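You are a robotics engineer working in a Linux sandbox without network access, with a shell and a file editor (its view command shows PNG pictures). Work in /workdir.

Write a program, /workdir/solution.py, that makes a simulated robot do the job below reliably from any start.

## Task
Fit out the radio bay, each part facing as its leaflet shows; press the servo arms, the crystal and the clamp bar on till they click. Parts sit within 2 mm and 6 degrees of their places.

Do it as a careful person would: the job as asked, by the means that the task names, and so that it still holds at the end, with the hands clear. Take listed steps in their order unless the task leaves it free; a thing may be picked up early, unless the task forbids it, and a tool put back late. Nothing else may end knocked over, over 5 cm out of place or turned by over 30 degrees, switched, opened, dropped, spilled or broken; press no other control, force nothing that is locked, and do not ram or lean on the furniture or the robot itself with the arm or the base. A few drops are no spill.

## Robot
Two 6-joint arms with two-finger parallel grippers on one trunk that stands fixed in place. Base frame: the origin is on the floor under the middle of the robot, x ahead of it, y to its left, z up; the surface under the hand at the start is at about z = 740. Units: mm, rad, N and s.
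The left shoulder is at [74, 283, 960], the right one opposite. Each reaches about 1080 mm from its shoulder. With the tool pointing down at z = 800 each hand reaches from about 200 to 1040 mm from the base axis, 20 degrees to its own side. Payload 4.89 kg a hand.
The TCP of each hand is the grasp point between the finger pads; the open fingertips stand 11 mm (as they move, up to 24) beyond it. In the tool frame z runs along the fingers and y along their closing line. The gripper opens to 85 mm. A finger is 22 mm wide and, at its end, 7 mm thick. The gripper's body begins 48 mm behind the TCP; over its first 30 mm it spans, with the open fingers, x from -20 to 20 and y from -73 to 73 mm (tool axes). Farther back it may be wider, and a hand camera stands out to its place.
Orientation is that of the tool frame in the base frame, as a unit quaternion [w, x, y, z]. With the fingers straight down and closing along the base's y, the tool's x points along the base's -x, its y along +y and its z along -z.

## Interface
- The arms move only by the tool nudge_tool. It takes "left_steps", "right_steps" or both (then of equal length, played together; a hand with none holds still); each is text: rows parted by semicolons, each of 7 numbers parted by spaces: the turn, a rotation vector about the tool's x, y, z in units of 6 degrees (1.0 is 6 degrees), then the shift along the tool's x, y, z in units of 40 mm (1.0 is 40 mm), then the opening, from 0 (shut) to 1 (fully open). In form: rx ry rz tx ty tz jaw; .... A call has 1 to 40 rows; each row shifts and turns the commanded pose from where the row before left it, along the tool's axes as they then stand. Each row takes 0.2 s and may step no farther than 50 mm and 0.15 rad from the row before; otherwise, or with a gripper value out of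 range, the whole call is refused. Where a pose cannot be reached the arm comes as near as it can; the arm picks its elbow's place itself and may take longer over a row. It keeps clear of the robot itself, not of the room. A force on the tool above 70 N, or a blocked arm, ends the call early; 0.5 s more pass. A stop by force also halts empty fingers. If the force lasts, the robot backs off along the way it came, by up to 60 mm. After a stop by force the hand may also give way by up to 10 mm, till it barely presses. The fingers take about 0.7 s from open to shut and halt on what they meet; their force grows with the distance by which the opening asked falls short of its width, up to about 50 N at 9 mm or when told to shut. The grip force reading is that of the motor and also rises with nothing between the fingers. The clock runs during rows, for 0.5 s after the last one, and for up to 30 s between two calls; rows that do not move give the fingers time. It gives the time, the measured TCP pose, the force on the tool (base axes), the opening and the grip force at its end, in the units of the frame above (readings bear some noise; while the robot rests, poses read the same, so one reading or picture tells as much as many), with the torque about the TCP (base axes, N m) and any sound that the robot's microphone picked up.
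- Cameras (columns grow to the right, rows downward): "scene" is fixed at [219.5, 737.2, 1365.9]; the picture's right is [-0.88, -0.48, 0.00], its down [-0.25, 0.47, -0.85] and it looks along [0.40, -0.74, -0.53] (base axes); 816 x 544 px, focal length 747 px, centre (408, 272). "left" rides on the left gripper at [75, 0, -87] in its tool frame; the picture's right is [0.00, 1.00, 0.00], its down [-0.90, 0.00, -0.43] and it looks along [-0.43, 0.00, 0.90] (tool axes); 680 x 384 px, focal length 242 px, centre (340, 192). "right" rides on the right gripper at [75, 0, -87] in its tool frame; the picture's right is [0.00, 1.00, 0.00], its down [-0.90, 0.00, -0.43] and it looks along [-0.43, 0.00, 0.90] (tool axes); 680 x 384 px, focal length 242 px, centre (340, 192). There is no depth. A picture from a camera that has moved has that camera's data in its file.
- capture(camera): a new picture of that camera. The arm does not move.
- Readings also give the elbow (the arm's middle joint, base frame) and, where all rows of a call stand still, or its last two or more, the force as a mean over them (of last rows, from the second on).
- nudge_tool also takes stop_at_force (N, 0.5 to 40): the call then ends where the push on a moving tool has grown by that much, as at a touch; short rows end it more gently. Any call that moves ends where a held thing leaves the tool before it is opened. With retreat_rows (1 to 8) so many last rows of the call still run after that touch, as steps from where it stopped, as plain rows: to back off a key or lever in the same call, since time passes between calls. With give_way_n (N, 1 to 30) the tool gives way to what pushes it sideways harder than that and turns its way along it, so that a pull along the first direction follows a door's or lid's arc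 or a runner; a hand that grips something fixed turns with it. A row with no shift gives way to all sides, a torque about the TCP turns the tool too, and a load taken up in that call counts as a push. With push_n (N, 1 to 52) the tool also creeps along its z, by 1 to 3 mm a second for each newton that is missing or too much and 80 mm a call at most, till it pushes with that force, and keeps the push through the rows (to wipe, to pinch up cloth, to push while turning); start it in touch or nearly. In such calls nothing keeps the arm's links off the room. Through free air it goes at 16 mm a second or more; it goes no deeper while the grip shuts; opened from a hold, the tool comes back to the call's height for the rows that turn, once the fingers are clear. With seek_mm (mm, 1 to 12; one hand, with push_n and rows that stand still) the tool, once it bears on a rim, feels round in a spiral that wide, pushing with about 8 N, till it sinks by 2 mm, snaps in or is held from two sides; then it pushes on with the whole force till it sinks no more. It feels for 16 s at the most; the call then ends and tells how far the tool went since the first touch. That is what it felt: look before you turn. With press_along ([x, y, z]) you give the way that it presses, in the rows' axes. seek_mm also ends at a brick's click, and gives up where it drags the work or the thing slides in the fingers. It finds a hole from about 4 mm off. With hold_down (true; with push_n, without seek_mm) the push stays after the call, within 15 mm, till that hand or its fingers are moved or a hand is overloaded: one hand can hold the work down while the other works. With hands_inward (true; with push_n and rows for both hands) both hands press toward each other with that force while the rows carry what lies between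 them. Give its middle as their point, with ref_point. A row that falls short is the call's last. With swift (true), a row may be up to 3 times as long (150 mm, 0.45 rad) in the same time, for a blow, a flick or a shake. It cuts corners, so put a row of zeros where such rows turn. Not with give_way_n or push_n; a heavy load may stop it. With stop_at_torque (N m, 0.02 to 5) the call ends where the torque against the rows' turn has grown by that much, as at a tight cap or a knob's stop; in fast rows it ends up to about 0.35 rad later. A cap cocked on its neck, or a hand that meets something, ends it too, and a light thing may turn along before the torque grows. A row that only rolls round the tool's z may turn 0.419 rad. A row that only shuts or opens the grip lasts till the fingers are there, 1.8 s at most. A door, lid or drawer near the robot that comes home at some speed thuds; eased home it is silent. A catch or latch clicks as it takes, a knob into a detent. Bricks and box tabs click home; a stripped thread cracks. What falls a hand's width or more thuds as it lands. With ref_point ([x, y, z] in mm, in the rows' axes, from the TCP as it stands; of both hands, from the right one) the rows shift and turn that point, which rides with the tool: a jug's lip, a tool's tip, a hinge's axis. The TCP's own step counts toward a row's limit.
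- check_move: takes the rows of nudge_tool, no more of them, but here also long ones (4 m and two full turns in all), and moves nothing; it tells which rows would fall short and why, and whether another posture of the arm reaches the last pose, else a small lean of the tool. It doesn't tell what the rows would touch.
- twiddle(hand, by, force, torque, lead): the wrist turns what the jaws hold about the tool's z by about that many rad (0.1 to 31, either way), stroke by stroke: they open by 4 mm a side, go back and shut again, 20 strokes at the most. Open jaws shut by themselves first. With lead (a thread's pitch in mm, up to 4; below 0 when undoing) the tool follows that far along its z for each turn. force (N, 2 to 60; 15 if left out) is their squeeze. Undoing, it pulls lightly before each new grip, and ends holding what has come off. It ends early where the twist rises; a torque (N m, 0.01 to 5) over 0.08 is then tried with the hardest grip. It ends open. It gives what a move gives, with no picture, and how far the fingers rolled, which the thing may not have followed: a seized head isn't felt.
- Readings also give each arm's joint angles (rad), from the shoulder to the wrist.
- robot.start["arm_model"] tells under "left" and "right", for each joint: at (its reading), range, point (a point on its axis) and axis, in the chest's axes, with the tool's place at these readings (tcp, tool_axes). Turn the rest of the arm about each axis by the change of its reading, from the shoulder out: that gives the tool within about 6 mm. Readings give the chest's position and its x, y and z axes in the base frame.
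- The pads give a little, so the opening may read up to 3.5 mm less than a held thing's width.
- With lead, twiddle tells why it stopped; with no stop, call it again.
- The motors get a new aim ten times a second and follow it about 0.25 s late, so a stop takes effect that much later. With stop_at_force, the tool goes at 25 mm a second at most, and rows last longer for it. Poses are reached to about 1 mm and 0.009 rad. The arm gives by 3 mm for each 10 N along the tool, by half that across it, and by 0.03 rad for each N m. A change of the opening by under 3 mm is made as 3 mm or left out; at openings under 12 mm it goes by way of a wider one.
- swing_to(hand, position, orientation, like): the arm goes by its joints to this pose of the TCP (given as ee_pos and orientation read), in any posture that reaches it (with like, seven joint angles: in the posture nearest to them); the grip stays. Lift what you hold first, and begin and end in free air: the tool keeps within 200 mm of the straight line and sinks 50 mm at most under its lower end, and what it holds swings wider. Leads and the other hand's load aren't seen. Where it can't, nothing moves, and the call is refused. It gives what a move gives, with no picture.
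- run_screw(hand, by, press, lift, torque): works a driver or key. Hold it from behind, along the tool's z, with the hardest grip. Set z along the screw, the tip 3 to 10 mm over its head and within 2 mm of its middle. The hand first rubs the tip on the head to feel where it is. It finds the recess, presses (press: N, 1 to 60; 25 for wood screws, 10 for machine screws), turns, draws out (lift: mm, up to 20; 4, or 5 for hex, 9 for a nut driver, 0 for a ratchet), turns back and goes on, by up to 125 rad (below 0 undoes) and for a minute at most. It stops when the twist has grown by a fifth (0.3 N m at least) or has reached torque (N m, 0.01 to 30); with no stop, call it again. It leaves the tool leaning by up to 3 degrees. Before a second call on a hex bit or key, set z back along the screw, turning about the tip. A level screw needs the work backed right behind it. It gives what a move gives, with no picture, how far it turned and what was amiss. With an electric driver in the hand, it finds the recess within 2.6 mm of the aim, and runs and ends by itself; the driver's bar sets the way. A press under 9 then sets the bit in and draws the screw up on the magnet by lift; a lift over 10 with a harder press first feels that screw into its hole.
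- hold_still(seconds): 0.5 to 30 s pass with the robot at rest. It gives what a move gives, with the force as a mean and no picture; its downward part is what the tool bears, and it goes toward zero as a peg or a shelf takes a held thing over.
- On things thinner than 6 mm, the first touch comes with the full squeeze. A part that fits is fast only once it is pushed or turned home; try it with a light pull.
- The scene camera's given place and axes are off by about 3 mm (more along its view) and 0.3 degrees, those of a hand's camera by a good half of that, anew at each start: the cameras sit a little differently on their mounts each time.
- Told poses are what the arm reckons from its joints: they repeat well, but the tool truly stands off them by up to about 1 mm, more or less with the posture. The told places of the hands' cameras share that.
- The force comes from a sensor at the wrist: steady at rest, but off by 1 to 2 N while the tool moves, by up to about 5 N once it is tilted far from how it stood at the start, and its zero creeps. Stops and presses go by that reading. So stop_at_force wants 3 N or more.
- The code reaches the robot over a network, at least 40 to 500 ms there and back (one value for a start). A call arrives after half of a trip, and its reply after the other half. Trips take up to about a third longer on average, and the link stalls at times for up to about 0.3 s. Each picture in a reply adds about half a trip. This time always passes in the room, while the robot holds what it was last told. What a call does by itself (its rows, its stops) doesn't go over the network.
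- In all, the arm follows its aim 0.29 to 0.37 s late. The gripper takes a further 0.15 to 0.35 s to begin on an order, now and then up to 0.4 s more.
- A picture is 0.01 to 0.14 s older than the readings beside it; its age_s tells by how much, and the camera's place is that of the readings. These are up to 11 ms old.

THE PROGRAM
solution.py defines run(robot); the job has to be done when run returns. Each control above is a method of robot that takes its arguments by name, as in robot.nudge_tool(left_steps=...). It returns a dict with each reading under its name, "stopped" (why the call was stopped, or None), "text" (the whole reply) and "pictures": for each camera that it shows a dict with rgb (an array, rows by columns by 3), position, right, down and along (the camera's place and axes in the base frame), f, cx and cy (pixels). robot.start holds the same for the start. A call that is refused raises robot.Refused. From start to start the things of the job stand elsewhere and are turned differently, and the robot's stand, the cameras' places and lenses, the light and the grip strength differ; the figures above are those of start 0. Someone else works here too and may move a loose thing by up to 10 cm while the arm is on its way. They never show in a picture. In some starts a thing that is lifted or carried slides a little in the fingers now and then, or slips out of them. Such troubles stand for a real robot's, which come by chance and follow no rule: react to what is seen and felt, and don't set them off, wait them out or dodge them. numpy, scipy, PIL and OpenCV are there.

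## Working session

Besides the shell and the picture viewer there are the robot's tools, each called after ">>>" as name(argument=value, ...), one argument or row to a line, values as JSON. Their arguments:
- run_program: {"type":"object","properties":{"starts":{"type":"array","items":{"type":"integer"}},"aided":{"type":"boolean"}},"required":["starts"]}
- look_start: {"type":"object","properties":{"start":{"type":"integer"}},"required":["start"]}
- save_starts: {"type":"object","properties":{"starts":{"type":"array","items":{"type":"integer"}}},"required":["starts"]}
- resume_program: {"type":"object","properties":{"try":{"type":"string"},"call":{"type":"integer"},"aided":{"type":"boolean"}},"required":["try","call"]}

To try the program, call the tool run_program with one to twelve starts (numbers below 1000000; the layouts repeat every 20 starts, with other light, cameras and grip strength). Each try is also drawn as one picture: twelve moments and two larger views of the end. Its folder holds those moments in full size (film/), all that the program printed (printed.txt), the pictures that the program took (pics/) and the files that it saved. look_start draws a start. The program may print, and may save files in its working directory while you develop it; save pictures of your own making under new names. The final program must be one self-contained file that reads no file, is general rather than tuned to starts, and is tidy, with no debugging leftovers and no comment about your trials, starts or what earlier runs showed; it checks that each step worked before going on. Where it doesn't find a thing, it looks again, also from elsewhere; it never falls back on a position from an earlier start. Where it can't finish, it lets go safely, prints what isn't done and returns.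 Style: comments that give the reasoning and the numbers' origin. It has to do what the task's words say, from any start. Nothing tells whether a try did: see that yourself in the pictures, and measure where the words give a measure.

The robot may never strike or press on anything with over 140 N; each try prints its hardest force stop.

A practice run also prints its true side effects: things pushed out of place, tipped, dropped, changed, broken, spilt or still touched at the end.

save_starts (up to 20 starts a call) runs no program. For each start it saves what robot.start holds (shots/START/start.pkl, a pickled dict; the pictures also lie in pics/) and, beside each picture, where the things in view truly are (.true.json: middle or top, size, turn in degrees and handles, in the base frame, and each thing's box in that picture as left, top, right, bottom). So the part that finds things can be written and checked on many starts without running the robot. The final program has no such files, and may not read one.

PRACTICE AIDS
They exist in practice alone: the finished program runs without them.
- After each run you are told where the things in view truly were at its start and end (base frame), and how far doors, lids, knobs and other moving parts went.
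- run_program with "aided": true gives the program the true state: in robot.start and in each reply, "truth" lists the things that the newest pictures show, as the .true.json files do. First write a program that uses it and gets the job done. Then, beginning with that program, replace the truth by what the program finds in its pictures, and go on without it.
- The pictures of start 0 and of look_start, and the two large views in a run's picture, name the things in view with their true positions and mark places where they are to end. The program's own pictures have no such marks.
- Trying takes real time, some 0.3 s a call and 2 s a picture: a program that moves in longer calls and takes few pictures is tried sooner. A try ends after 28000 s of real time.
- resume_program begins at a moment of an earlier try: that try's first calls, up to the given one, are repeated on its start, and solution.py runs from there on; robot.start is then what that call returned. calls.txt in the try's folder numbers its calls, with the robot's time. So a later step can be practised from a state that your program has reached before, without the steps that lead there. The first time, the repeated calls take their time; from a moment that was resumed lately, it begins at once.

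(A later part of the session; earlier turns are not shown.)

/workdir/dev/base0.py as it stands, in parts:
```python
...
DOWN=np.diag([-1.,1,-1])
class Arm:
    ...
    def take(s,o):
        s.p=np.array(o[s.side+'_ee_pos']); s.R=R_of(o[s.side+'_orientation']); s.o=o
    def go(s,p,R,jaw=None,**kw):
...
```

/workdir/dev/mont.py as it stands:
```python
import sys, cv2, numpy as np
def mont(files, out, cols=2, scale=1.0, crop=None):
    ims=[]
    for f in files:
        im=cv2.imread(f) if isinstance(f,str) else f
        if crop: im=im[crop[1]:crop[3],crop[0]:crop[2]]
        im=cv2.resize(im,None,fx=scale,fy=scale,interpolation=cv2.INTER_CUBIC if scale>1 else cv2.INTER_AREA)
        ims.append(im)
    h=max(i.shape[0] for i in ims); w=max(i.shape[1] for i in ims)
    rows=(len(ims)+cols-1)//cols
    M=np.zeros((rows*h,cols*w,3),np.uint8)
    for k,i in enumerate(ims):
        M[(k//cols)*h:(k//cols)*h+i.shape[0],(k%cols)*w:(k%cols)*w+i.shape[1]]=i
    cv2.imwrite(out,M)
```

View /workdir/dev/m1.png

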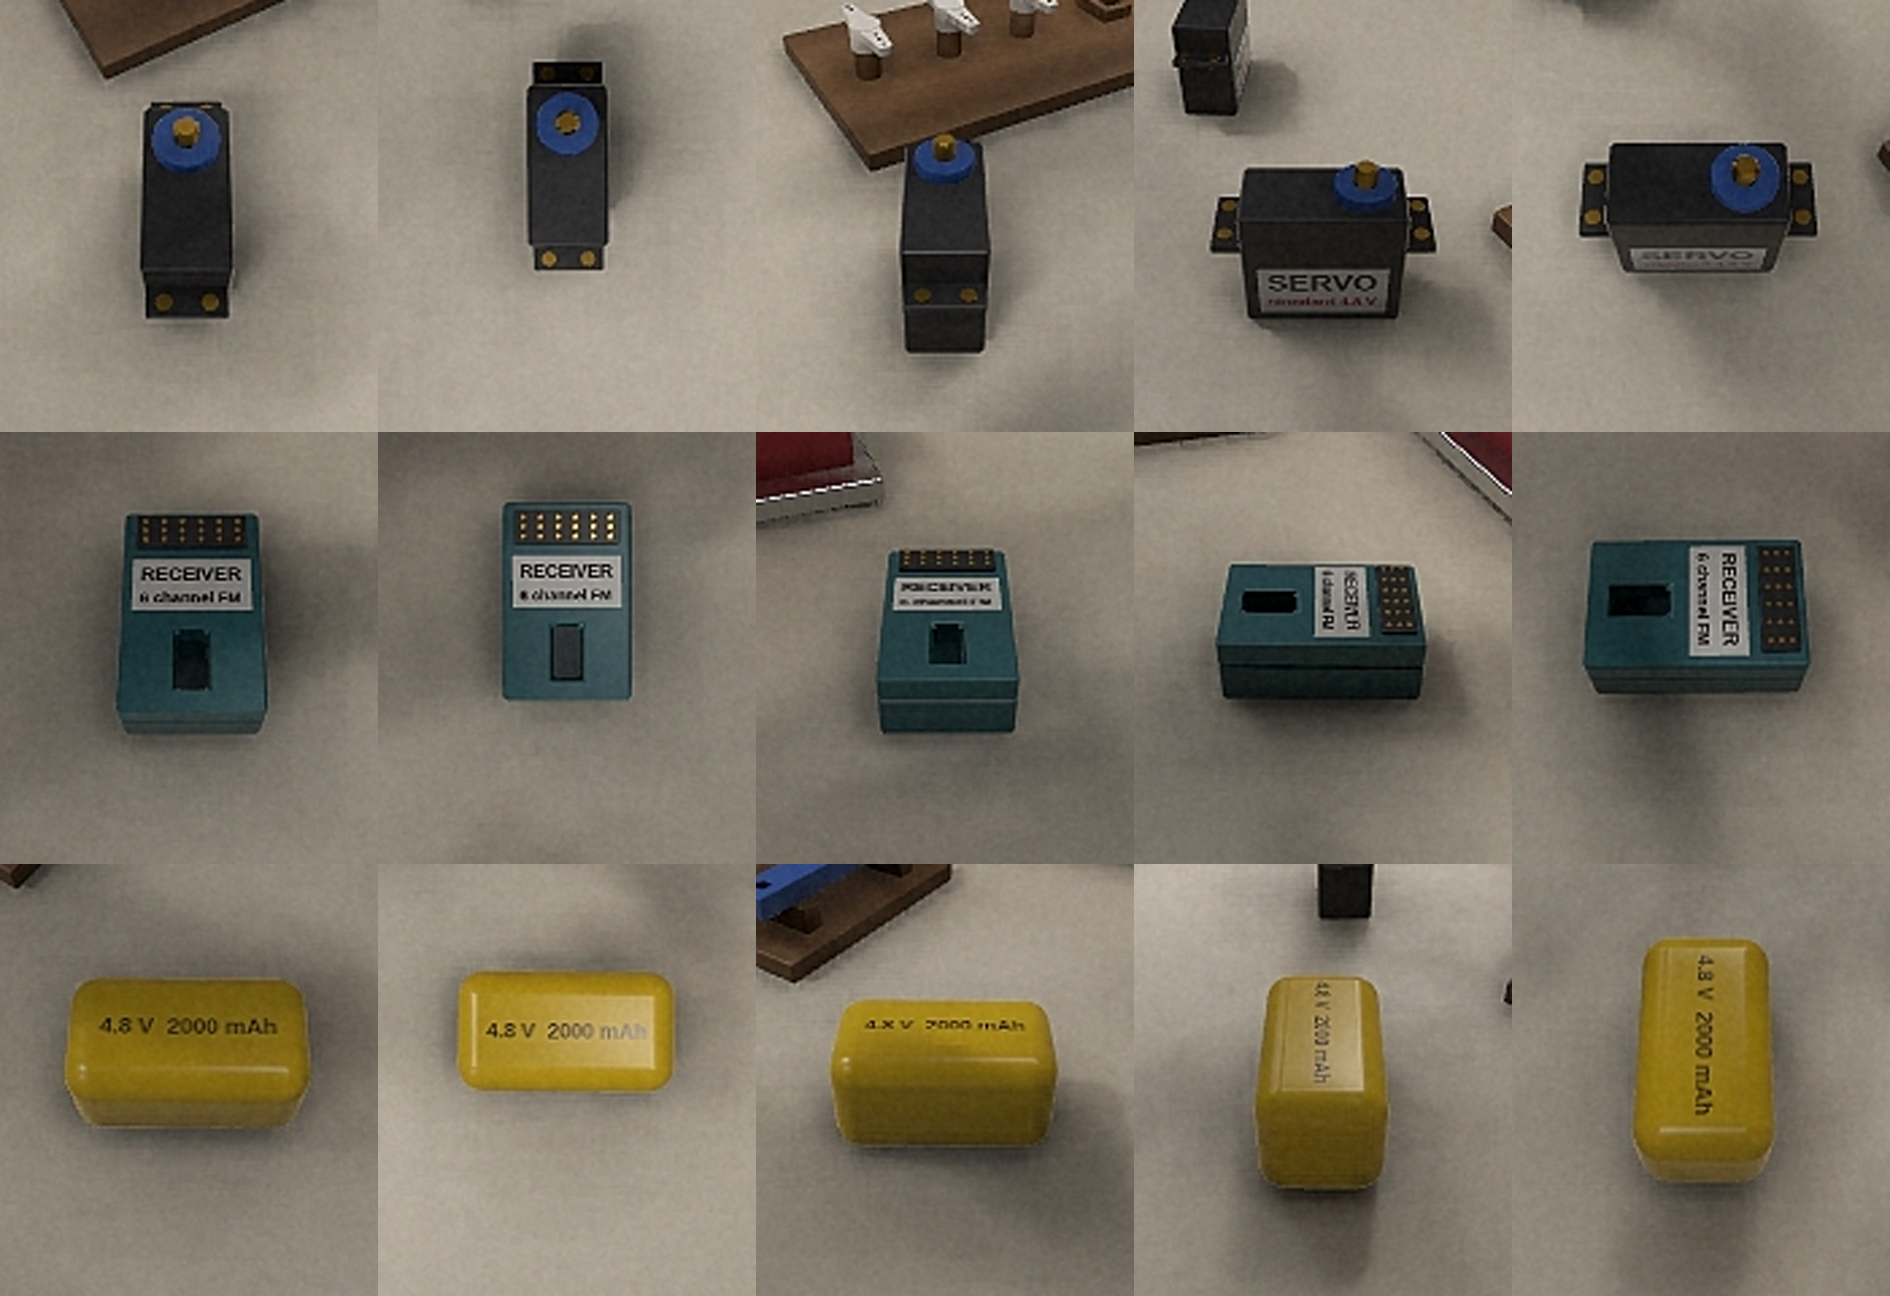

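View /workdir/dev/m2.png

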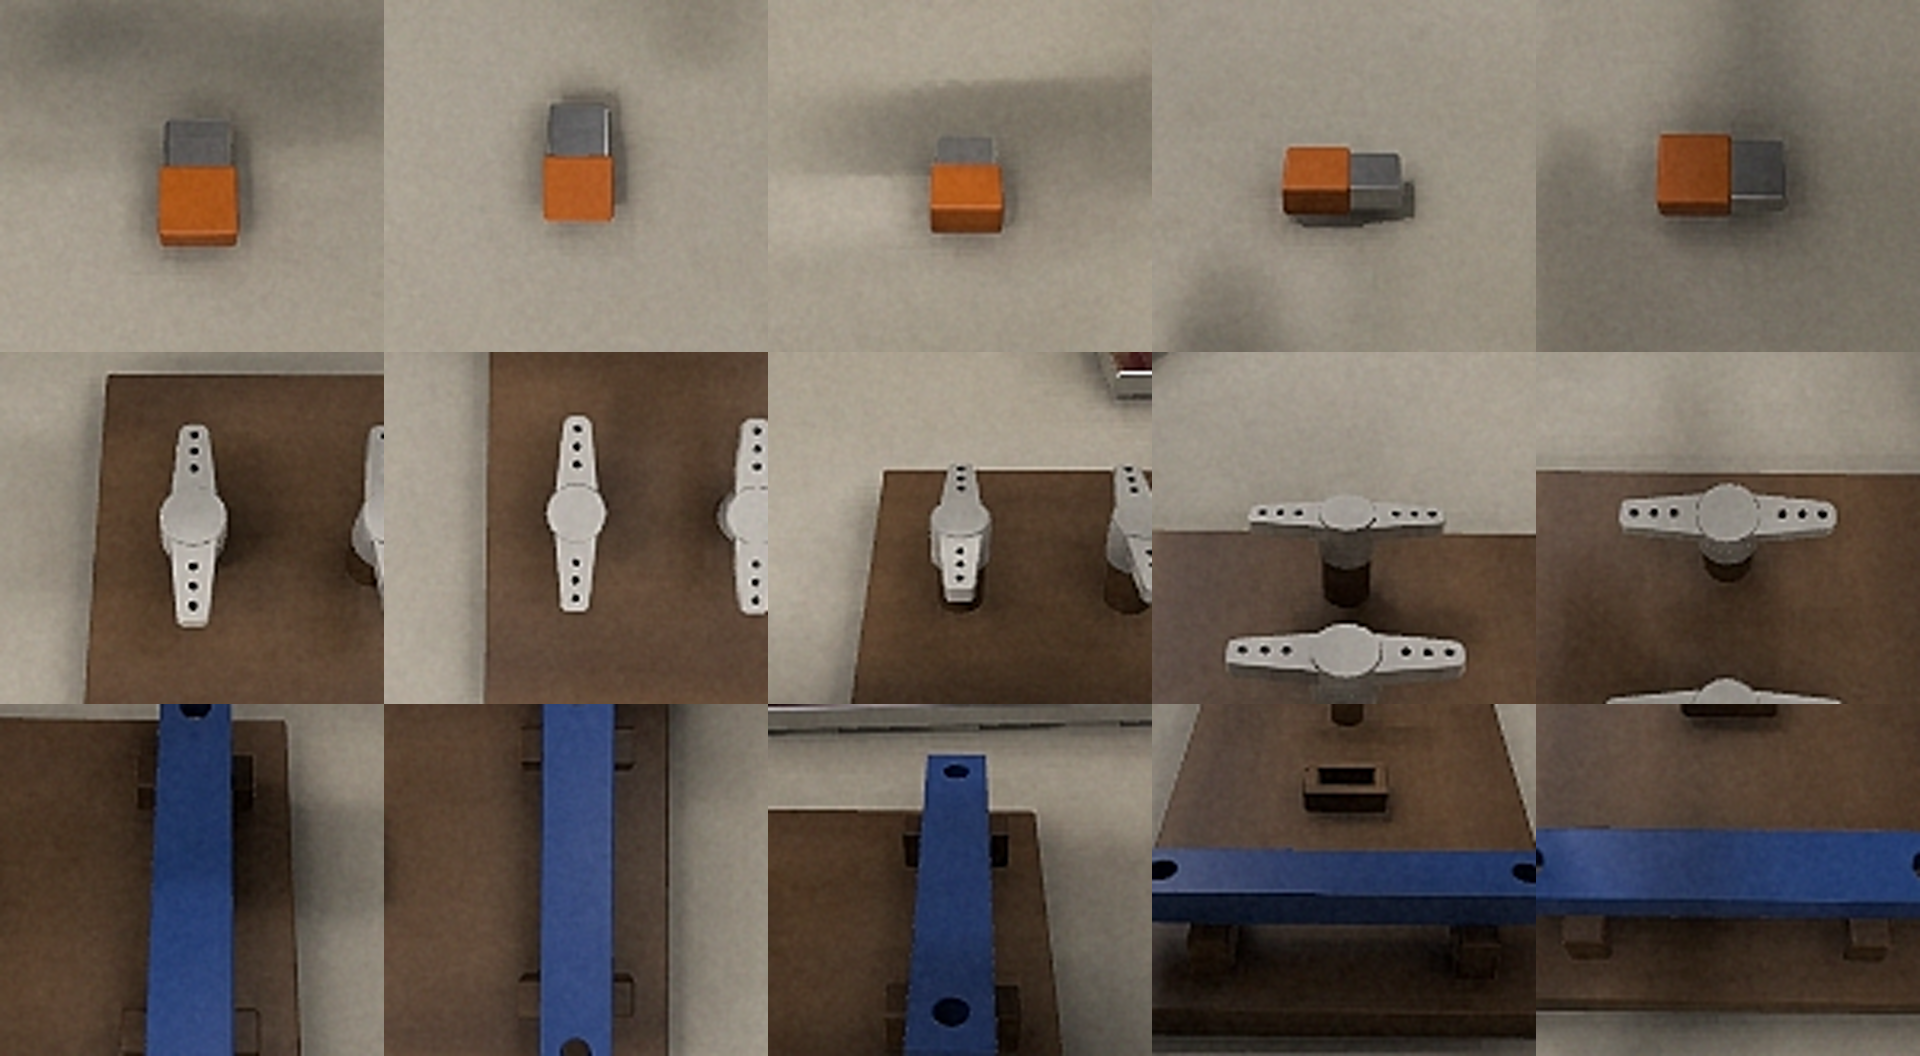

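```bash
cd /workdir; cat > dev/rect.py <<'E'
import numpy as np, cv2
def rectify(c, org, yaw, z, xr, yr, s=6, grid=10):
    a=np.radians(yaw); ex=np.array([np.cos(a),np.sin(a),0]); ey=np.array([-np.sin(a),np.cos(a),0])
    u,v=np.meshgrid(np.arange(xr[0],xr[1],1/s),np.arange(yr[1],yr[0],-1/s))
    P=np.array([org[0],org[1],z])+u[...,None]*ex+v[...,None]*ey-c['position']
    d=P@c['along']
    w=cv2.remap(np.ascontiguousarray(c['rgb'][:,:,::-1]),(P@c['right']/d*c['f']+c['cx']-.5).astype('f4'),(P@c['down']/d*c['f']+c['cy']-.5).astype('f4'),cv2.INTER_CUBIC)
    if grid:
        for x in np.arange(np.ceil(xr[0]/grid)*grid,xr[1],grid):
            for y in np.arange(np.ceil(yr[0]/grid)*grid,yr[1],grid):
                cv2.circle(w,(int((x-xr[0])*s),int((yr[1]-y)*s)),2 if x==0 or y==0 else 1,(0,255,0),-1)
    return w
E
python3 -c "
import sys,glob,cv2,pickle; sys.path.insert(0,'dev')
from mont import *; from rect import *
log=pickle.load(open('runs/003_start2/log.pkl','rb'))
cs=[c['pictures']['left'] for n,o,c in log if n=='bay']
mont([rectify(cs[i],(695,-6),-87,780,(-140,140),(-65,65),5) for i in (2,7,12)],'dev/m1.png',1)
"
cp dev/base0.py solution.py; cat >> solution.py <<'E'
def run(robot):
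    L=Arm(robot,'left')
    def cam():
        c=robot.capture(camera='left')['pictures']['left']
        print('   cam',c['position'],c['along'],c['right'],c['age_s'])
    o=L.go([560,100,900],DOWN)
    for i in range(6):
        o=robot.hold_still(seconds=0.5); print(o['t'],o['left_ee_pos'],o['left_orientation'],o['left_wrist_force'])
    print(o['text'])
    def rows(rs,**kw):
        o=robot.nudge_tool(left_steps=';'.join(' '.join('%.5f'%v for v in r) for r in rs),**kw)
        print(o['t'],o['left_ee_pos'],o['left_orientation'],o['left_wrist_force'],o['left_finger_gap'],o['left_grasp_force'],o['stopped'])
        return o
    Z=[0,0,0,0,0,0,1]
    print('small steps')
    for i in range(6): rows([[0,0,0,0.2/40,0,0,1]])
    for i in range(6): rows([[0,0,0,-0.2/40,0,0,1]])
    print('big with still rows')
    for k in (0,1,2,3,5):
        rows([[0,0,0,0,1,0,1]]*3+[Z]*k); cam()
        rows([[0,0,0,0,-1,0,1]]*3+[Z]*k); cam()
    print('eased')
    for k in (0,1,2):
        rows([[0,0,0,0,f,0,1] for f in (.3,.7,1,.6,.3,.1)]+[Z]*k); cam()
        rows([[0,0,0,0,-f,0,1] for f in (.3,.7,1,.6,.3,.1)]+[Z]*k); cam()
    print('jaw')
    L.take(rows([Z]*3))
    L.go([450,-10,900],DOWN)
    log=[]
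    for j in (1,.7,.5,.35,.25,.15,.08,0):
        o=rows([[0,0,0,0,0,0,j]]); o=rows([[0,0,0,0,0,0,j]]*2); log.append((o,robot.capture(camera='left'),robot.capture(camera='scene')))
    print(o['text'])
    L.take(o); L.jaw=0
    L.go([400,110,780],DOWN)
    o=rows([[0,0,0,0,0,.125,0]]*5,stop_at_force=5); print(o['text'])
    o=robot.hold_still(seconds=0.5); print(o['text'])
    o=rows([[0,0,0,0,0,0,0]]*3)
    o=rows([[0,0,0,0,0,0,0]]*5,push_n=10); print(o['text'])
    o=rows([[0,0,0,0,0,0,0]]*3)
    o=rows([[0,0,0,0,0,-.25,0]]*3+[[0]*7]*3)
    print(robot.check_move(left_steps='0 0 0 -20 0 0 1'))
    print(robot.check_move(left_steps='0 0 0 -2 0 0 1'))
    pickle.dump(log,open('log.pkl','wb'))
E
```

```text
(no output)
```

View /workdir/dev/m1.png

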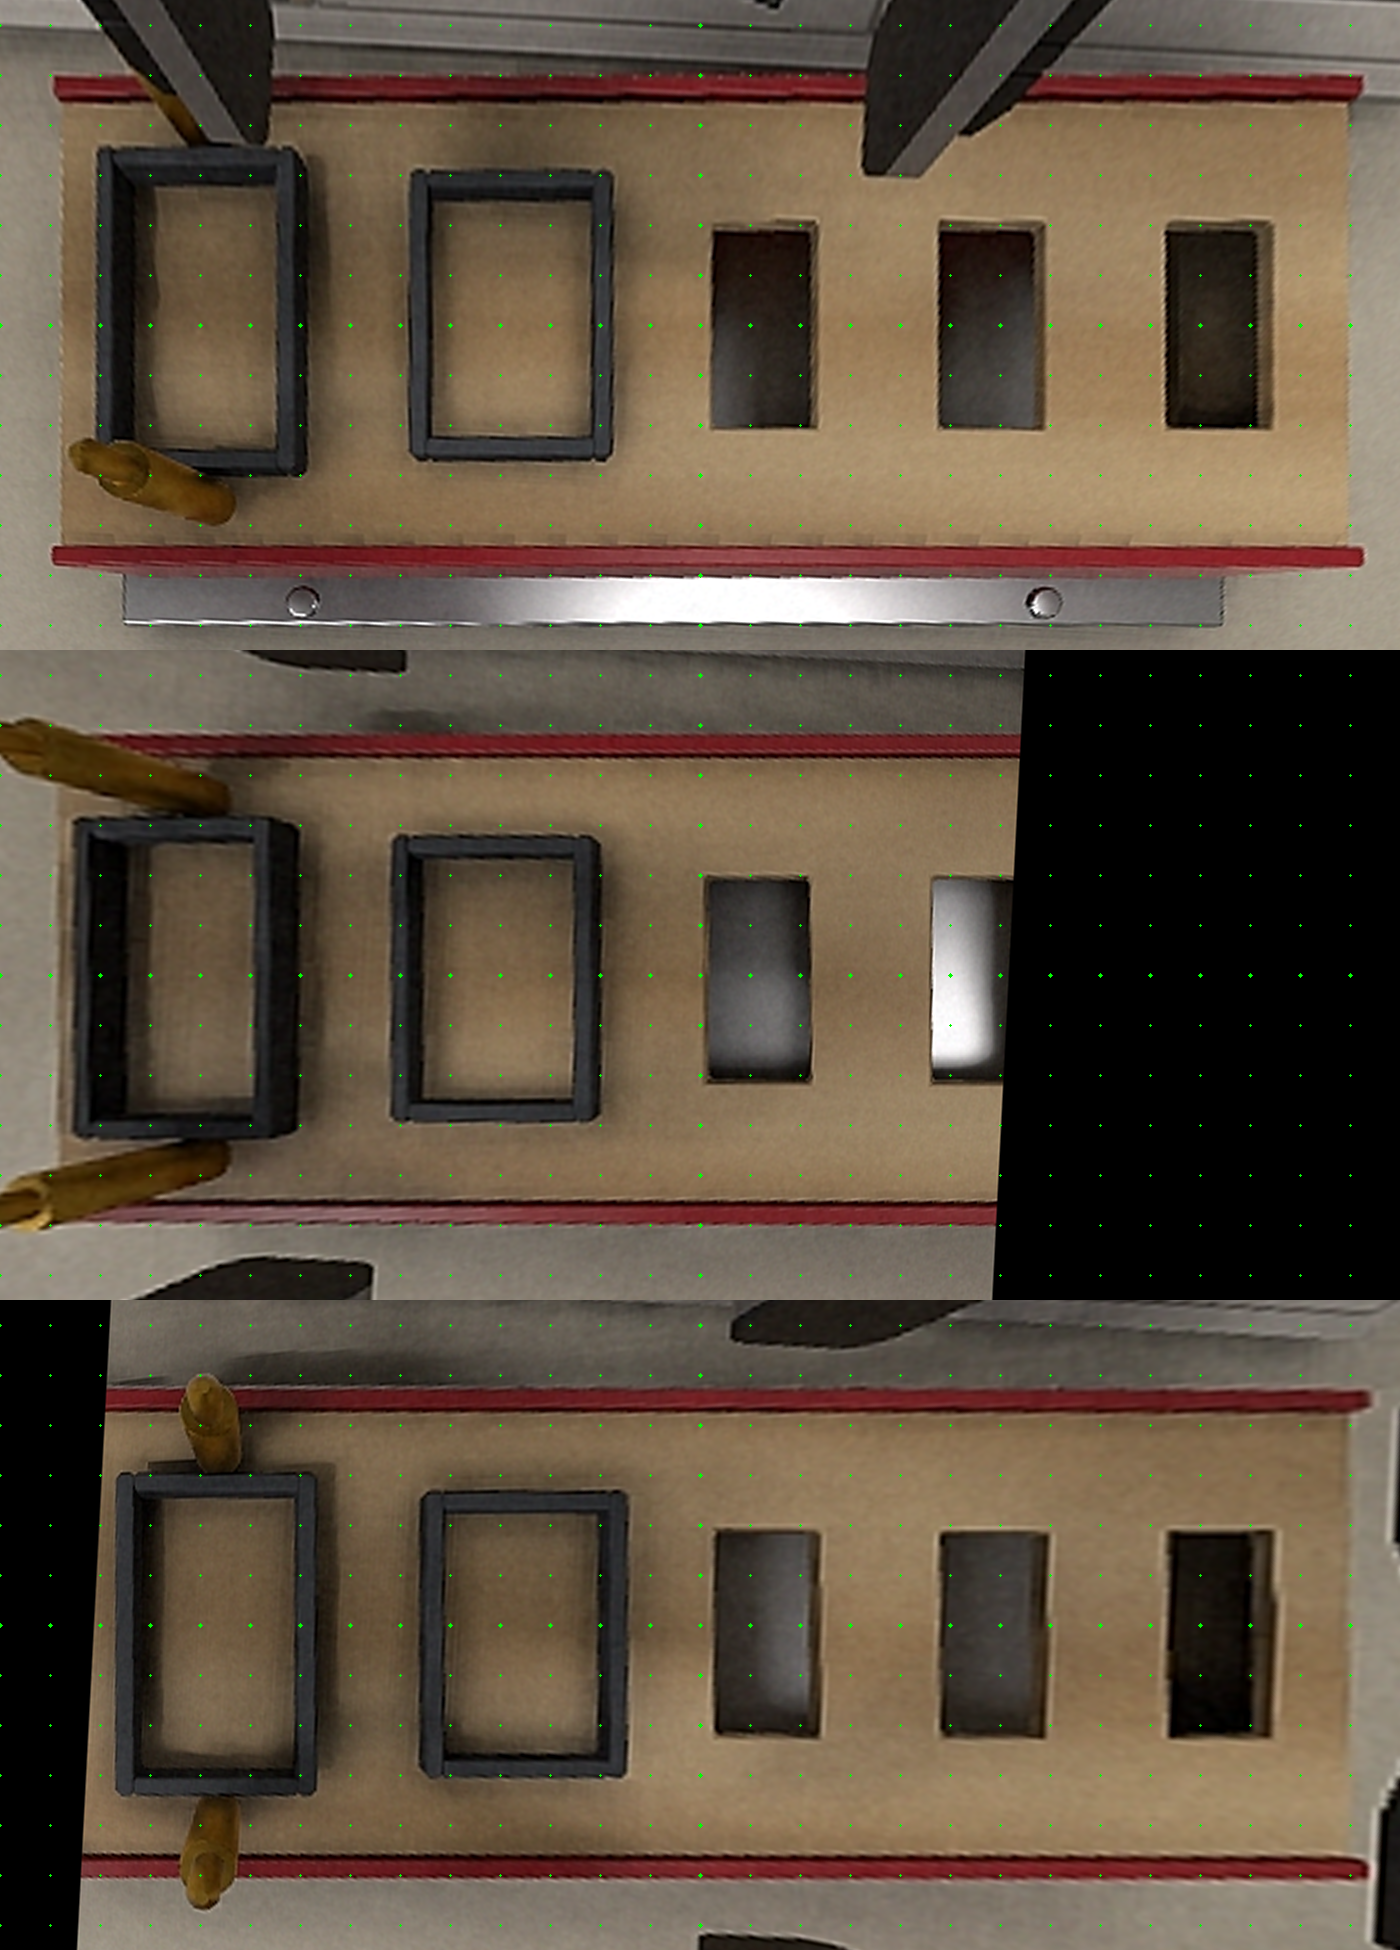

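>>> run_program(
  starts=[2],
)

```text
start 2: the program ran to its end; ended at 100 s after 94 calls; force stops 0; side effects: none; picture: runs/004_start2/film.png
truly, at the start (base frame, mm): radio bay middle [695.0, -6.0, 781.0], turned -87.0 degrees; standard servo middle [434.0, 195.0, 762.0], turned -119.0 degrees; standard servo middle [409.0, 19.0, 762.0], turned 36.0 degrees; standard servo middle [448.0, 306.0, 762.0], turned -32.0 degrees; radio receiver middle [566.0, -142.0, 750.0], turned -107.0 degrees; receiver pack middle [469.0, -85.0, 754.0], turned -146.0 degrees; servo arm middle [536.0, 172.0, 765.0], turned -90.0 degrees; servo arm middle [536.0, 137.0, 765.0], turned -90.0 degrees; servo arm middle [536.0, 102.0, 765.0], turned -90.0 degrees; receiver crystal middle [635.0, 277.0, 743.0], turned -2.0 degrees; clamp bar middle [535.0, 7.0, 762.0], turned -90.0 degrees; leaflet middle [874.0, 19.0, 873.0], turned -90.0 degrees; small parts board middle [536.0, 90.0, 752.0], turned -90.0 degrees; green scrap tray middle [600.0, -360.0, 757.0], turned -90.0 degrees
truly, at the end (base frame, mm): radio bay middle [695.0, -6.0, 781.0], turned -87.0 degrees; standard servo middle [434.0, 195.0, 762.0], turned -119.0 degrees; standard servo middle [409.0, 19.0, 762.0], turned 36.0 degrees; standard servo middle [448.0, 306.0, 762.0], turned -32.0 degrees; radio receiver middle [566.0, -142.0, 750.0], turned -107.0 degrees; receiver pack middle [469.0, -85.0, 754.0], turned -146.0 degrees; servo arm middle [536.0, 172.0, 765.0], turned -90.0 degrees; servo arm middle [536.0, 137.0, 765.0], turned -90.0 degrees; servo arm middle [536.0, 102.0, 765.0], turned -90.0 degrees; receiver crystal middle [635.0, 277.0, 743.0], turned -2.0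 degrees; clamp bar middle [535.0, 7.0, 762.0], turned -90.0 degrees; small parts board middle [536.0, 90.0, 752.0], turned -90.0 degrees; green scrap tray middle [600.0, -360.0, 757.0], turned -90.0 degrees; leaflet middle [874.0, 19.0, 873.0], turned -90.0 degrees
ch as was asked; the commanded pose now lies on the row's line, as far along as the tool got
t: 92.6
left_ee_pos: [399.8, 110.0, 763.9]
left_orientation: [0.0, 0.0, 1.0, 0.0]
left_wrist_force: [-0.5, 0.7, 0.8]
left_mean force: [-0.38, 0.61, 0.96]
left_torque: [-0.08, -0.07, 0.02]
left_finger_gap: 0.0
left_grasp_force: 38.5
left_joint angles: [0.443, 0.386, 0.0, 2.278, 2.663, 1.571, 0.443]
left_elbow: [201.1, 345.1, 1354.1]
right_ee_pos: [538.8, -153.9, 1067.9]
right_orientation: [0.0, 0.0, 1.0, 0.0]
right_wrist_force: [-0.1, -0.4, -0.1]
right_mean force: [-0.21, -0.46, -0.2]
right_torque: [0.05, -0.01, -0.01]
right_finger_gap: 85.2
right_grasp_force: 0.1
right_joint angles: [0.26, 0.108, 0.0, 1.649, 1.758, 1.571, 0.26]
right_elbow: [102.8, -401.0, 1382.9]
chest position: [0.1, 0.1, 960.1]
chest axes: [[1.0, 0.0, 0.0], [0.0, 1.0, 0.0], [0.0, 0.0, 1.0]]
94.0 [399.8, 110.0, 763.9] [0.0, 0.0, 1.0, 0.0] [-0.6, 0.8, 0.8] 0.0 38.7 None
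95.8 [399.8, 110.0, 763.9] [0.0, 0.0, 1.0, 0.0] [-2.3, 1.9, 9.1] 0.0 38.9 None
t: 95.8
left_ee_pos: [399.8, 110.0, 763.9]
left_orientation: [0.0, 0.0, 1.0, 0.0]
left_wrist_force: [-2.3, 1.9, 9.1]
left_mean force: [-2.22, 1.76, 8.92]
left_torque: [-0.07, -0.02, 0.02]
left_finger_gap: 0.0
left_grasp_force: 38.9
left_joint angles: [0.443, 0.386, 0.0, 2.278, 2.663, 1.571, 0.443]
left_elbow: [201.1, 345.1, 1354.1]
right_ee_pos: [538.7, -153.9, 1068.0]
right_orientation: [0.0, 0.0, 1.0, 0.0]
right_wrist_force: [-0.1, -0.3, -0.4]
right_mean force: [-0.17, -0.45, -0.19]
right_torque: [0.05, -0.01, -0.02]
right_finger_gap: 85.2
right_grasp_force: 0.1
right_joint angles: [0.26, 0.108, 0.0, 1.649, 1.758, 1.571, 0.26]
right_elbow: [102.8, -401.0, 1382.9]
left joints allow a turn about the tool's z of: [3.491, -2.618]
chest position: [0.0, 0.1, 960.1]
chest axes: [[1.0, 0.0, 0.0002], [0.0, 1.0, 0.0], [-0.0002, 0.0, 1.0]]
97.3 [399.8, 110.0, 763.9] [0.0, 0.0, 1.0, 0.0] [-2.4, 1.8, 9.0] 0.0 38.2 None
99.3 [399.4, 110.1, 790.4] [0.0, 0.0, 1.0, 0.0] [0.1, 0.1, 0.2] 0.0 38.5 None
{'stopped': None, 'text': 'left hand would fall short: row 1 (row 1: joint 3 at its end (1 is at the shoulder); short by 270.0 mm and 0.0 rad; no clear posture reaches the last pose from here)', 'left hand would fall short': 'row 1 (row 1: joint 3 at its end (1 is at the shoulder); short by 270.0 mm and 0.0 rad; no clear posture reaches the last pose from here)', 'pictures': {}}
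{'stopped': None, 'text': 'every row is in reach', 'every row is in reach': '', 'pictures': {}}
```

```bash
cd /workdir; grep -v -E '^(right|chest|left_(joint|elbow|torque))' runs/004_start2/printed.txt | head -130; python3 -c "
import sys,glob,cv2,pickle; sys.path.insert(0,'dev')
from mont import *; from rect import *
log=pickle.load(open('runs/004_start2/log.pkl','rb'))
mont([log[i][1]['pictures']['left']['rgb'][:,:,::-1] for i in (0,3,5,7)],'dev/m1.png',2,1.4)
"
```

```text
go [560. 100. 900.] n 6 err [-0.2 -0.4 -0.4] [0.002 0.    0.   ] None [] t 2.0 real 1.3
3.1 [559.9, 100.0, 899.8] [0.0, 0.0, 1.0, 0.0] [-0.1, 0.4, 0.4]
4.3 [559.9, 99.9, 899.8] [0.0, 0.0, 1.0, 0.0] [0.0, 0.4, 0.4]
5.5 [559.9, 99.9, 899.7] [0.0, 0.0, 1.0, 0.0] [-0.1, 0.2, 0.4]
6.7 [559.9, 100.0, 899.7] [0.0, 0.0, 1.0, 0.0] [0.0, 0.0, 0.6]
7.8 [559.9, 99.9, 899.7] [0.0, 0.0, 1.0, 0.0] [0.0, 0.4, 0.3]
9.0 [559.9, 99.9, 899.7] [0.0, 0.0, 1.0, 0.0] [0.2, 0.1, 0.4]
t: 9.0
left_ee_pos: [559.9, 99.9, 899.7]
left_orientation: [0.0, 0.0, 1.0, 0.0]
left_wrist_force: [0.2, 0.1, 0.4]
left_mean force: [0.12, 0.23, 0.43]
left_finger_gap: 85.2
left_grasp_force: 0.1
small steps
10.0 [559.9, 99.9, 899.7] [0.0, 0.0, 1.0, 0.0] [0.1, 0.2, 0.4] 85.2 0.2 None
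11.0 [559.9, 100.0, 899.7] [0.0, 0.0, 1.0, 0.0] [0.1, 0.6, 0.5] 85.2 0.1 None
12.1 [559.9, 99.9, 899.7] [0.0, 0.0, 1.0, 0.0] [0.0, 0.2, 0.4] 85.2 0.1 None
14.0 [559.1, 99.4, 899.9] [0.0, 0.0, 1.0, 0.0] [0.1, 0.3, 0.2] 85.2 0.0 None
15.9 [558.7, 100.5, 900.0] [0.0, 0.0, 1.0, 0.0] [0.3, 0.2, 0.3] 85.2 0.2 None
16.9 [558.7, 100.4, 900.0] [0.0, 0.0, 1.0, 0.0] [0.4, 0.5, 0.3] 85.2 0.0 None
18.0 [558.7, 100.4, 900.0] [0.0, 0.0, 1.0, 0.0] [0.4, 0.5, 0.5] 85.2 0.1 None
19.0 [558.7, 100.4, 900.0] [0.0, 0.0, 1.0, 0.0] [0.3, 0.5, 0.4] 85.2 0.1 None
20.1 [559.6, 100.2, 899.9] [-0.001, 0.0, 1.0, 0.0] [-0.2, 0.2, 0.6] 85.2 0.1 None
21.1 [559.4, 100.1, 900.0] [0.0, 0.0, 1.0, 0.0] [-0.1, 0.6, 0.8] 85.2 0.1 None
22.1 [559.4, 100.1, 900.0] [0.0, 0.0, 1.0, 0.0] [0.0, 0.4, 0.8] 85.2 0.1 None
23.1 [559.4, 100.1, 900.0] [0.0, 0.0, 1.0, 0.0] [-0.1, 0.3, 0.6] 85.2 0.1 None
big with still rows
24.6 [560.5, 220.4, 899.8] [0.0, 0.0, 1.0, -0.002] [0.3, 0.1, 1.0] 85.2 0.0 None
   cam [484.3 220.1 986.8] [ 0.4295 -0.0023 -0.903 ] [-8.e-04  1.e+00 -3.e-03] 0.113
26.2 [559.9, 100.0, 899.8] [-0.001, 0.0, 1.0, 0.002] [0.2, 0.4, 0.7] 85.2 0.1 None
   cam [484.   99.6 987.1] [ 4.297e-01 -3.000e-04 -9.030e-01] [-5.e-04  1.e+00 -6.e-04] 0.116
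28.1 [560.1, 219.7, 900.1] [0.0, 0.0, 1.0, -0.001] [0.0, 0.5, 0.5] 85.2 0.0 None
   cam [484.  219.5 987.4] [ 0.4294 -0.0014 -0.9031] [-7.0e-04  1.0e+00 -1.9e-03] 0.123
30.0 [560.2, 99.9, 899.9] [0.0, 0.0, 1.0, 0.0] [-0.3, 0.2, 0.6] 85.2 0.1 None
   cam [484.2  99.7 987.2] [ 0.4297 -0.001  -0.903 ] [-5.0e-04  1.0e+00 -1.3e-03] 0.107
32.1 [560.3, 220.1, 899.8] [0.0, 0.0, 1.0, 0.0] [0.0, 0.1, 0.9] 85.2 0.1 None
   cam [484.  219.9 986.8] [ 0.4295 -0.0013 -0.903 ] [-5.0e-04  1.0e+00 -1.7e-03] 0.114
34.4 [560.4, 99.8, 899.9] [0.0, 0.0, 1.0, 0.0] [-0.1, 0.4, 0.5] 85.2 0.0 None
   cam [484.3  99.6 987.2] [ 0.4296 -0.0015 -0.903 ] [-3.0e-04  1.0e+00 -1.8e-03] 0.109
36.6 [560.2, 220.2, 899.8] [0.0, 0.0, 1.0, 0.0] [-0.2, -0.1, 0.3] 85.2 0.0 None
   cam [484.1 219.9 986.8] [ 0.4296 -0.0012 -0.9031] [-5.0e-04  1.0e+00 -1.5e-03] 0.116
38.9 [560.0, 100.4, 899.6] [0.0, 0.0, 1.0, 0.0] [-0.1, 0.3, 0.2] 85.2 0.2 None
   cam [483.9 100.1 986.7] [ 0.4298 -0.0013 -0.9029] [-3.0e-04  1.0e+00 -1.6e-03] 0.101
41.6 [559.9, 220.3, 900.3] [0.0, 0.0, 1.0, 0.0] [-0.2, -0.4, 0.0] 85.2 0.1 None
   cam [483.8 219.7 987.5] [ 0.4299 -0.0012 -0.9029] [-5.0e-04  1.0e+00 -1.6e-03] 0.116
44.3 [559.7, 100.3, 900.3] [0.0, 0.0, 1.0, 0.0] [0.1, 0.3, 0.5] 85.2 0.0 None
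   cam [483.7 100.2 987.3] [ 0.4296 -0.0012 -0.903 ] [-6.0e-04  1.0e+00 -1.6e-03] 0.125
eased
46.6 [559.9, 220.7, 899.9] [0.0, 0.0, 1.0, -0.001] [-0.5, -0.3, 0.3] 85.2 0.0 None
   cam [483.8 220.2 987.2] [ 0.4298 -0.0012 -0.9029] [-8.0e-04  1.0e+00 -1.7e-03] 0.119
48.9 [560.2, 99.6, 900.0] [-0.001, 0.0, 1.0, 0.0] [-0.4, 0.7, 0.4] 85.2 0.0 None
   cam [484.2  99.4 987.1] [ 0.4297 -0.0011 -0.903 ] [-5.0e-04  1.0e+00 -1.4e-03] 0.104
51.4 [560.0, 220.1, 899.5] [0.0, 0.0, 1.0, 0.0] [-0.6, -0.5, 0.6] 85.2 0.2 None
   cam [483.9 220.1 986.8] [ 0.4296 -0.0014 -0.9031] [-5.0e-04  1.0e+00 -1.8e-03] 0.129
53.9 [559.8, 100.2, 899.8] [0.0, 0.0, 1.0, 0.0] [-0.4, 0.8, 0.2] 85.2 0.0 None
   cam [484.  100.2 986.8] [ 4.294e-01 -9.000e-04 -9.031e-01] [-7.0e-04  1.0e+00 -1.3e-03] 0.103
56.5 [559.9, 219.9, 900.3] [0.0, 0.0, 1.0, 0.0] [0.1, -0.6, 0.8] 85.2 0.0 None
   cam [484.2 219.6 987.2] [ 0.43   -0.0012 -0.9029] [-1.0e-04  1.0e+00 -1.3e-03] 0.109
59.2 [559.6, 100.1, 900.1] [0.0, 0.0, 1.0, 0.0] [0.3, 0.5, 0.5] 85.2 0.1 None
   cam [483.6  99.8 987.3] [ 0.4295 -0.0013 -0.903 ] [-5.0e-04  1.0e+00 -1.7e-03] 0.127
jaw
60.9 [559.6, 100.2, 900.1] [0.0, 0.0, 1.0, 0.0] [0.1, 0.6, 0.5] 85.2 0.0 None
go [450. -10. 900.] n 4 err [ 0.2 -0.4  0.4] [ 0.002 -0.002  0.   ] None [] t 62.5 real 1.0
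63.6 [450.5, -10.2, 900.4] [0.0, 0.0, 1.0, 0.0] [0.1, 0.6, 0.7] 85.2 0.0 None
64.8 [450.5, -10.1, 900.3] [0.0, 0.0, 1.0, 0.0] [0.2, 0.6, 0.7] 85.2 0.1 None
66.7 [450.5, -10.2, 900.4] [0.0, 0.0, 1.0, 0.0] [0.1, 0.5, 0.5] 59.1 0.0 None
68.0 [450.5, -10.1, 900.4] [0.0, 0.0, 1.0, 0.0] [0.0, 0.7, 0.5] 59.1 0.1 None
70.1 [450.5, -10.2, 900.4] [0.0, 0.0, 1.0, 0.0] [-0.1, 0.3, 0.9] 42.4 0.1 None
71.3 [450.5, -10.1, 900.4] [0.0, 0.0, 1.0, 0.0] [-0.1, 0.6, 0.8] 42.4 0.1 None
73.4 [450.5, -10.1, 900.4] [0.0, 0.0, 1.0, 0.0] [0.0, 0.6, 0.7] 29.2 0.0 None
74.6 [450.5, -10.2, 900.4] [0.0, 0.0, 1.0, 0.0] [0.1, 0.3, 0.7] 29.2 0.2 None
76.5 [450.5, -10.2, 900.4] [0.0, 0.0, 1.0, 0.0] [0.1, 0.5, 0.6] 21.2 0.2 None
77.7 [450.5, -10.1, 900.4] [0.0, 0.0, 1.0, 0.0] [0.2, 0.5, 0.6] 21.2 0.1 None
79.7 [450.5, -10.1, 900.4] [0.0, 0.0, 1.0, 0.0] [0.1, 0.6, 0.7] 12.3 0.0 None
80.9 [450.5, -10.1, 900.4] [0.0, 0.0, 1.0, 0.0] [0.1, 0.6, 0.6] 12.3 0.1 None
82.9 [450.5, -10.1, 900.4] [0.0, 0.0, 1.0, 0.0] [0.0, 0.7, 0.6] 6.8 0.1 None
84.1 [450.5, -10.2, 900.4] [0.0, 0.0, 1.0, 0.0] [-0.1, 0.6, 0.8] 6.8 0.2 None
86.1 [450.5, -10.2, 900.4] [0.0, 0.0, 1.0, 0.0] [0.0, 0.6, 0.5] 0.0 38.7 None
87.3 [450.5, -10.1, 900.4] [0.0, 0.0, 1.0, 0.0] [-0.2, 0.7, 0.4] 0.0 38.6 None
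t: 87.3
left_ee_pos: [450.5, -10.1, 900.4]
left_orientation: [0.0, 0.0, 1.0, 0.0]
left_wrist_force: [-0.2, 0.7, 0.4]
left_mean force: [0.03, 0.58, 0.63]
left_finger_gap: 0.0
left_grasp_force: 38.6
left joints allow a turn about the tool's z of: [3.665, -2.443]
go [400. 110. 780.] n 5 err [-0.5  0.1 -0.2] [-0.002  0.     0.   ] None [] t 89.6 real 1.4
91.4 [399.9, 110.0, 763.9] [0.0, 0.0, 1.0, 0.0] [-0.3, 0.5, 0.8] 0.0 38.3 stopped in row 5 (left hand): the force on the tool changed by as much as was asked; the commanded pose now lies on the row's line, as far along as the tool got
t: 91.4
left_ee_pos: [399.9, 110.0, 763.9]
left_orientation: [0.0, 0.0, 1.0, 0.0]
left_wrist_force: [-0.3, 0.5, 0.8]
left_finger_gap: 0.0
left_grasp_force: 38.3
left joints allow a turn about the tool's z of: [3.491, -2.618]
stopped in row 5 (left hand): the force on the tool changed by as much as was asked; the commanded pose now lies on the row's line, as far along as the tool got
t: 92.6
left_ee_pos: [399.8, 110.0, 763.9]
left_orientation: [0.0, 0.0, 1.0, 0.0]
left_wrist_force: [-0.5, 0.7, 0.8]
left_mean force: [-0.38, 0.61, 0.96]
left_finger_gap: 0.0
left_grasp_force: 38.5
94.0 [399.8, 110.0, 763.9] [0.0, 0.0, 1.0, 0.0] [-0.6, 0.8, 0.8] 0.0 38.7 None
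95.8 [399.8, 110.0, 763.9] [0.0, 0.0, 1.0, 0.0] [-2.3, 1.9, 9.1] 0.0 38.9 None
t: 95.8
left_ee_pos: [399.8, 110.0, 763.9]
left_orientation: [0.0, 0.0, 1.0, 0.0]
left_wrist_force: [-2.3, 1.9, 9.1]
left_mean force: [-2.22, 1.76, 8.92]
left_finger_gap: 0.0
left_grasp_force: 38.9
left joints allow a turn about the tool's z of: [3.491, -2.618]
97.3 [399.8, 110.0, 763.9] [0.0, 0.0, 1.0, 0.0] [-2.4, 1.8, 9.0] 0.0 38.2 None
99.3 [399.4, 110.1, 790.4] [0.0, 0.0, 1.0, 0.0] [0.1, 0.1, 0.2] 0.0 38.5 None
{'stopped': None, 'text': 'left hand would fall short: row 1 (row 1: joint 3 at its end (1 is at the shoulder); short by 270.0 mm and 0.0 rad; no clear posture reaches the last pose from here)', 'left hand would fall short': 'row 1 (row 1: joint 3 at its end (1 is at the shoulder); short by 270.0 mm and 0.0 rad; no clear posture reaches the last pose from here)', 'pictures': {}}
{'stopped': None, 'text': 'every row is in reach', 'every row is in reach': '', 'pictures': {}}
```

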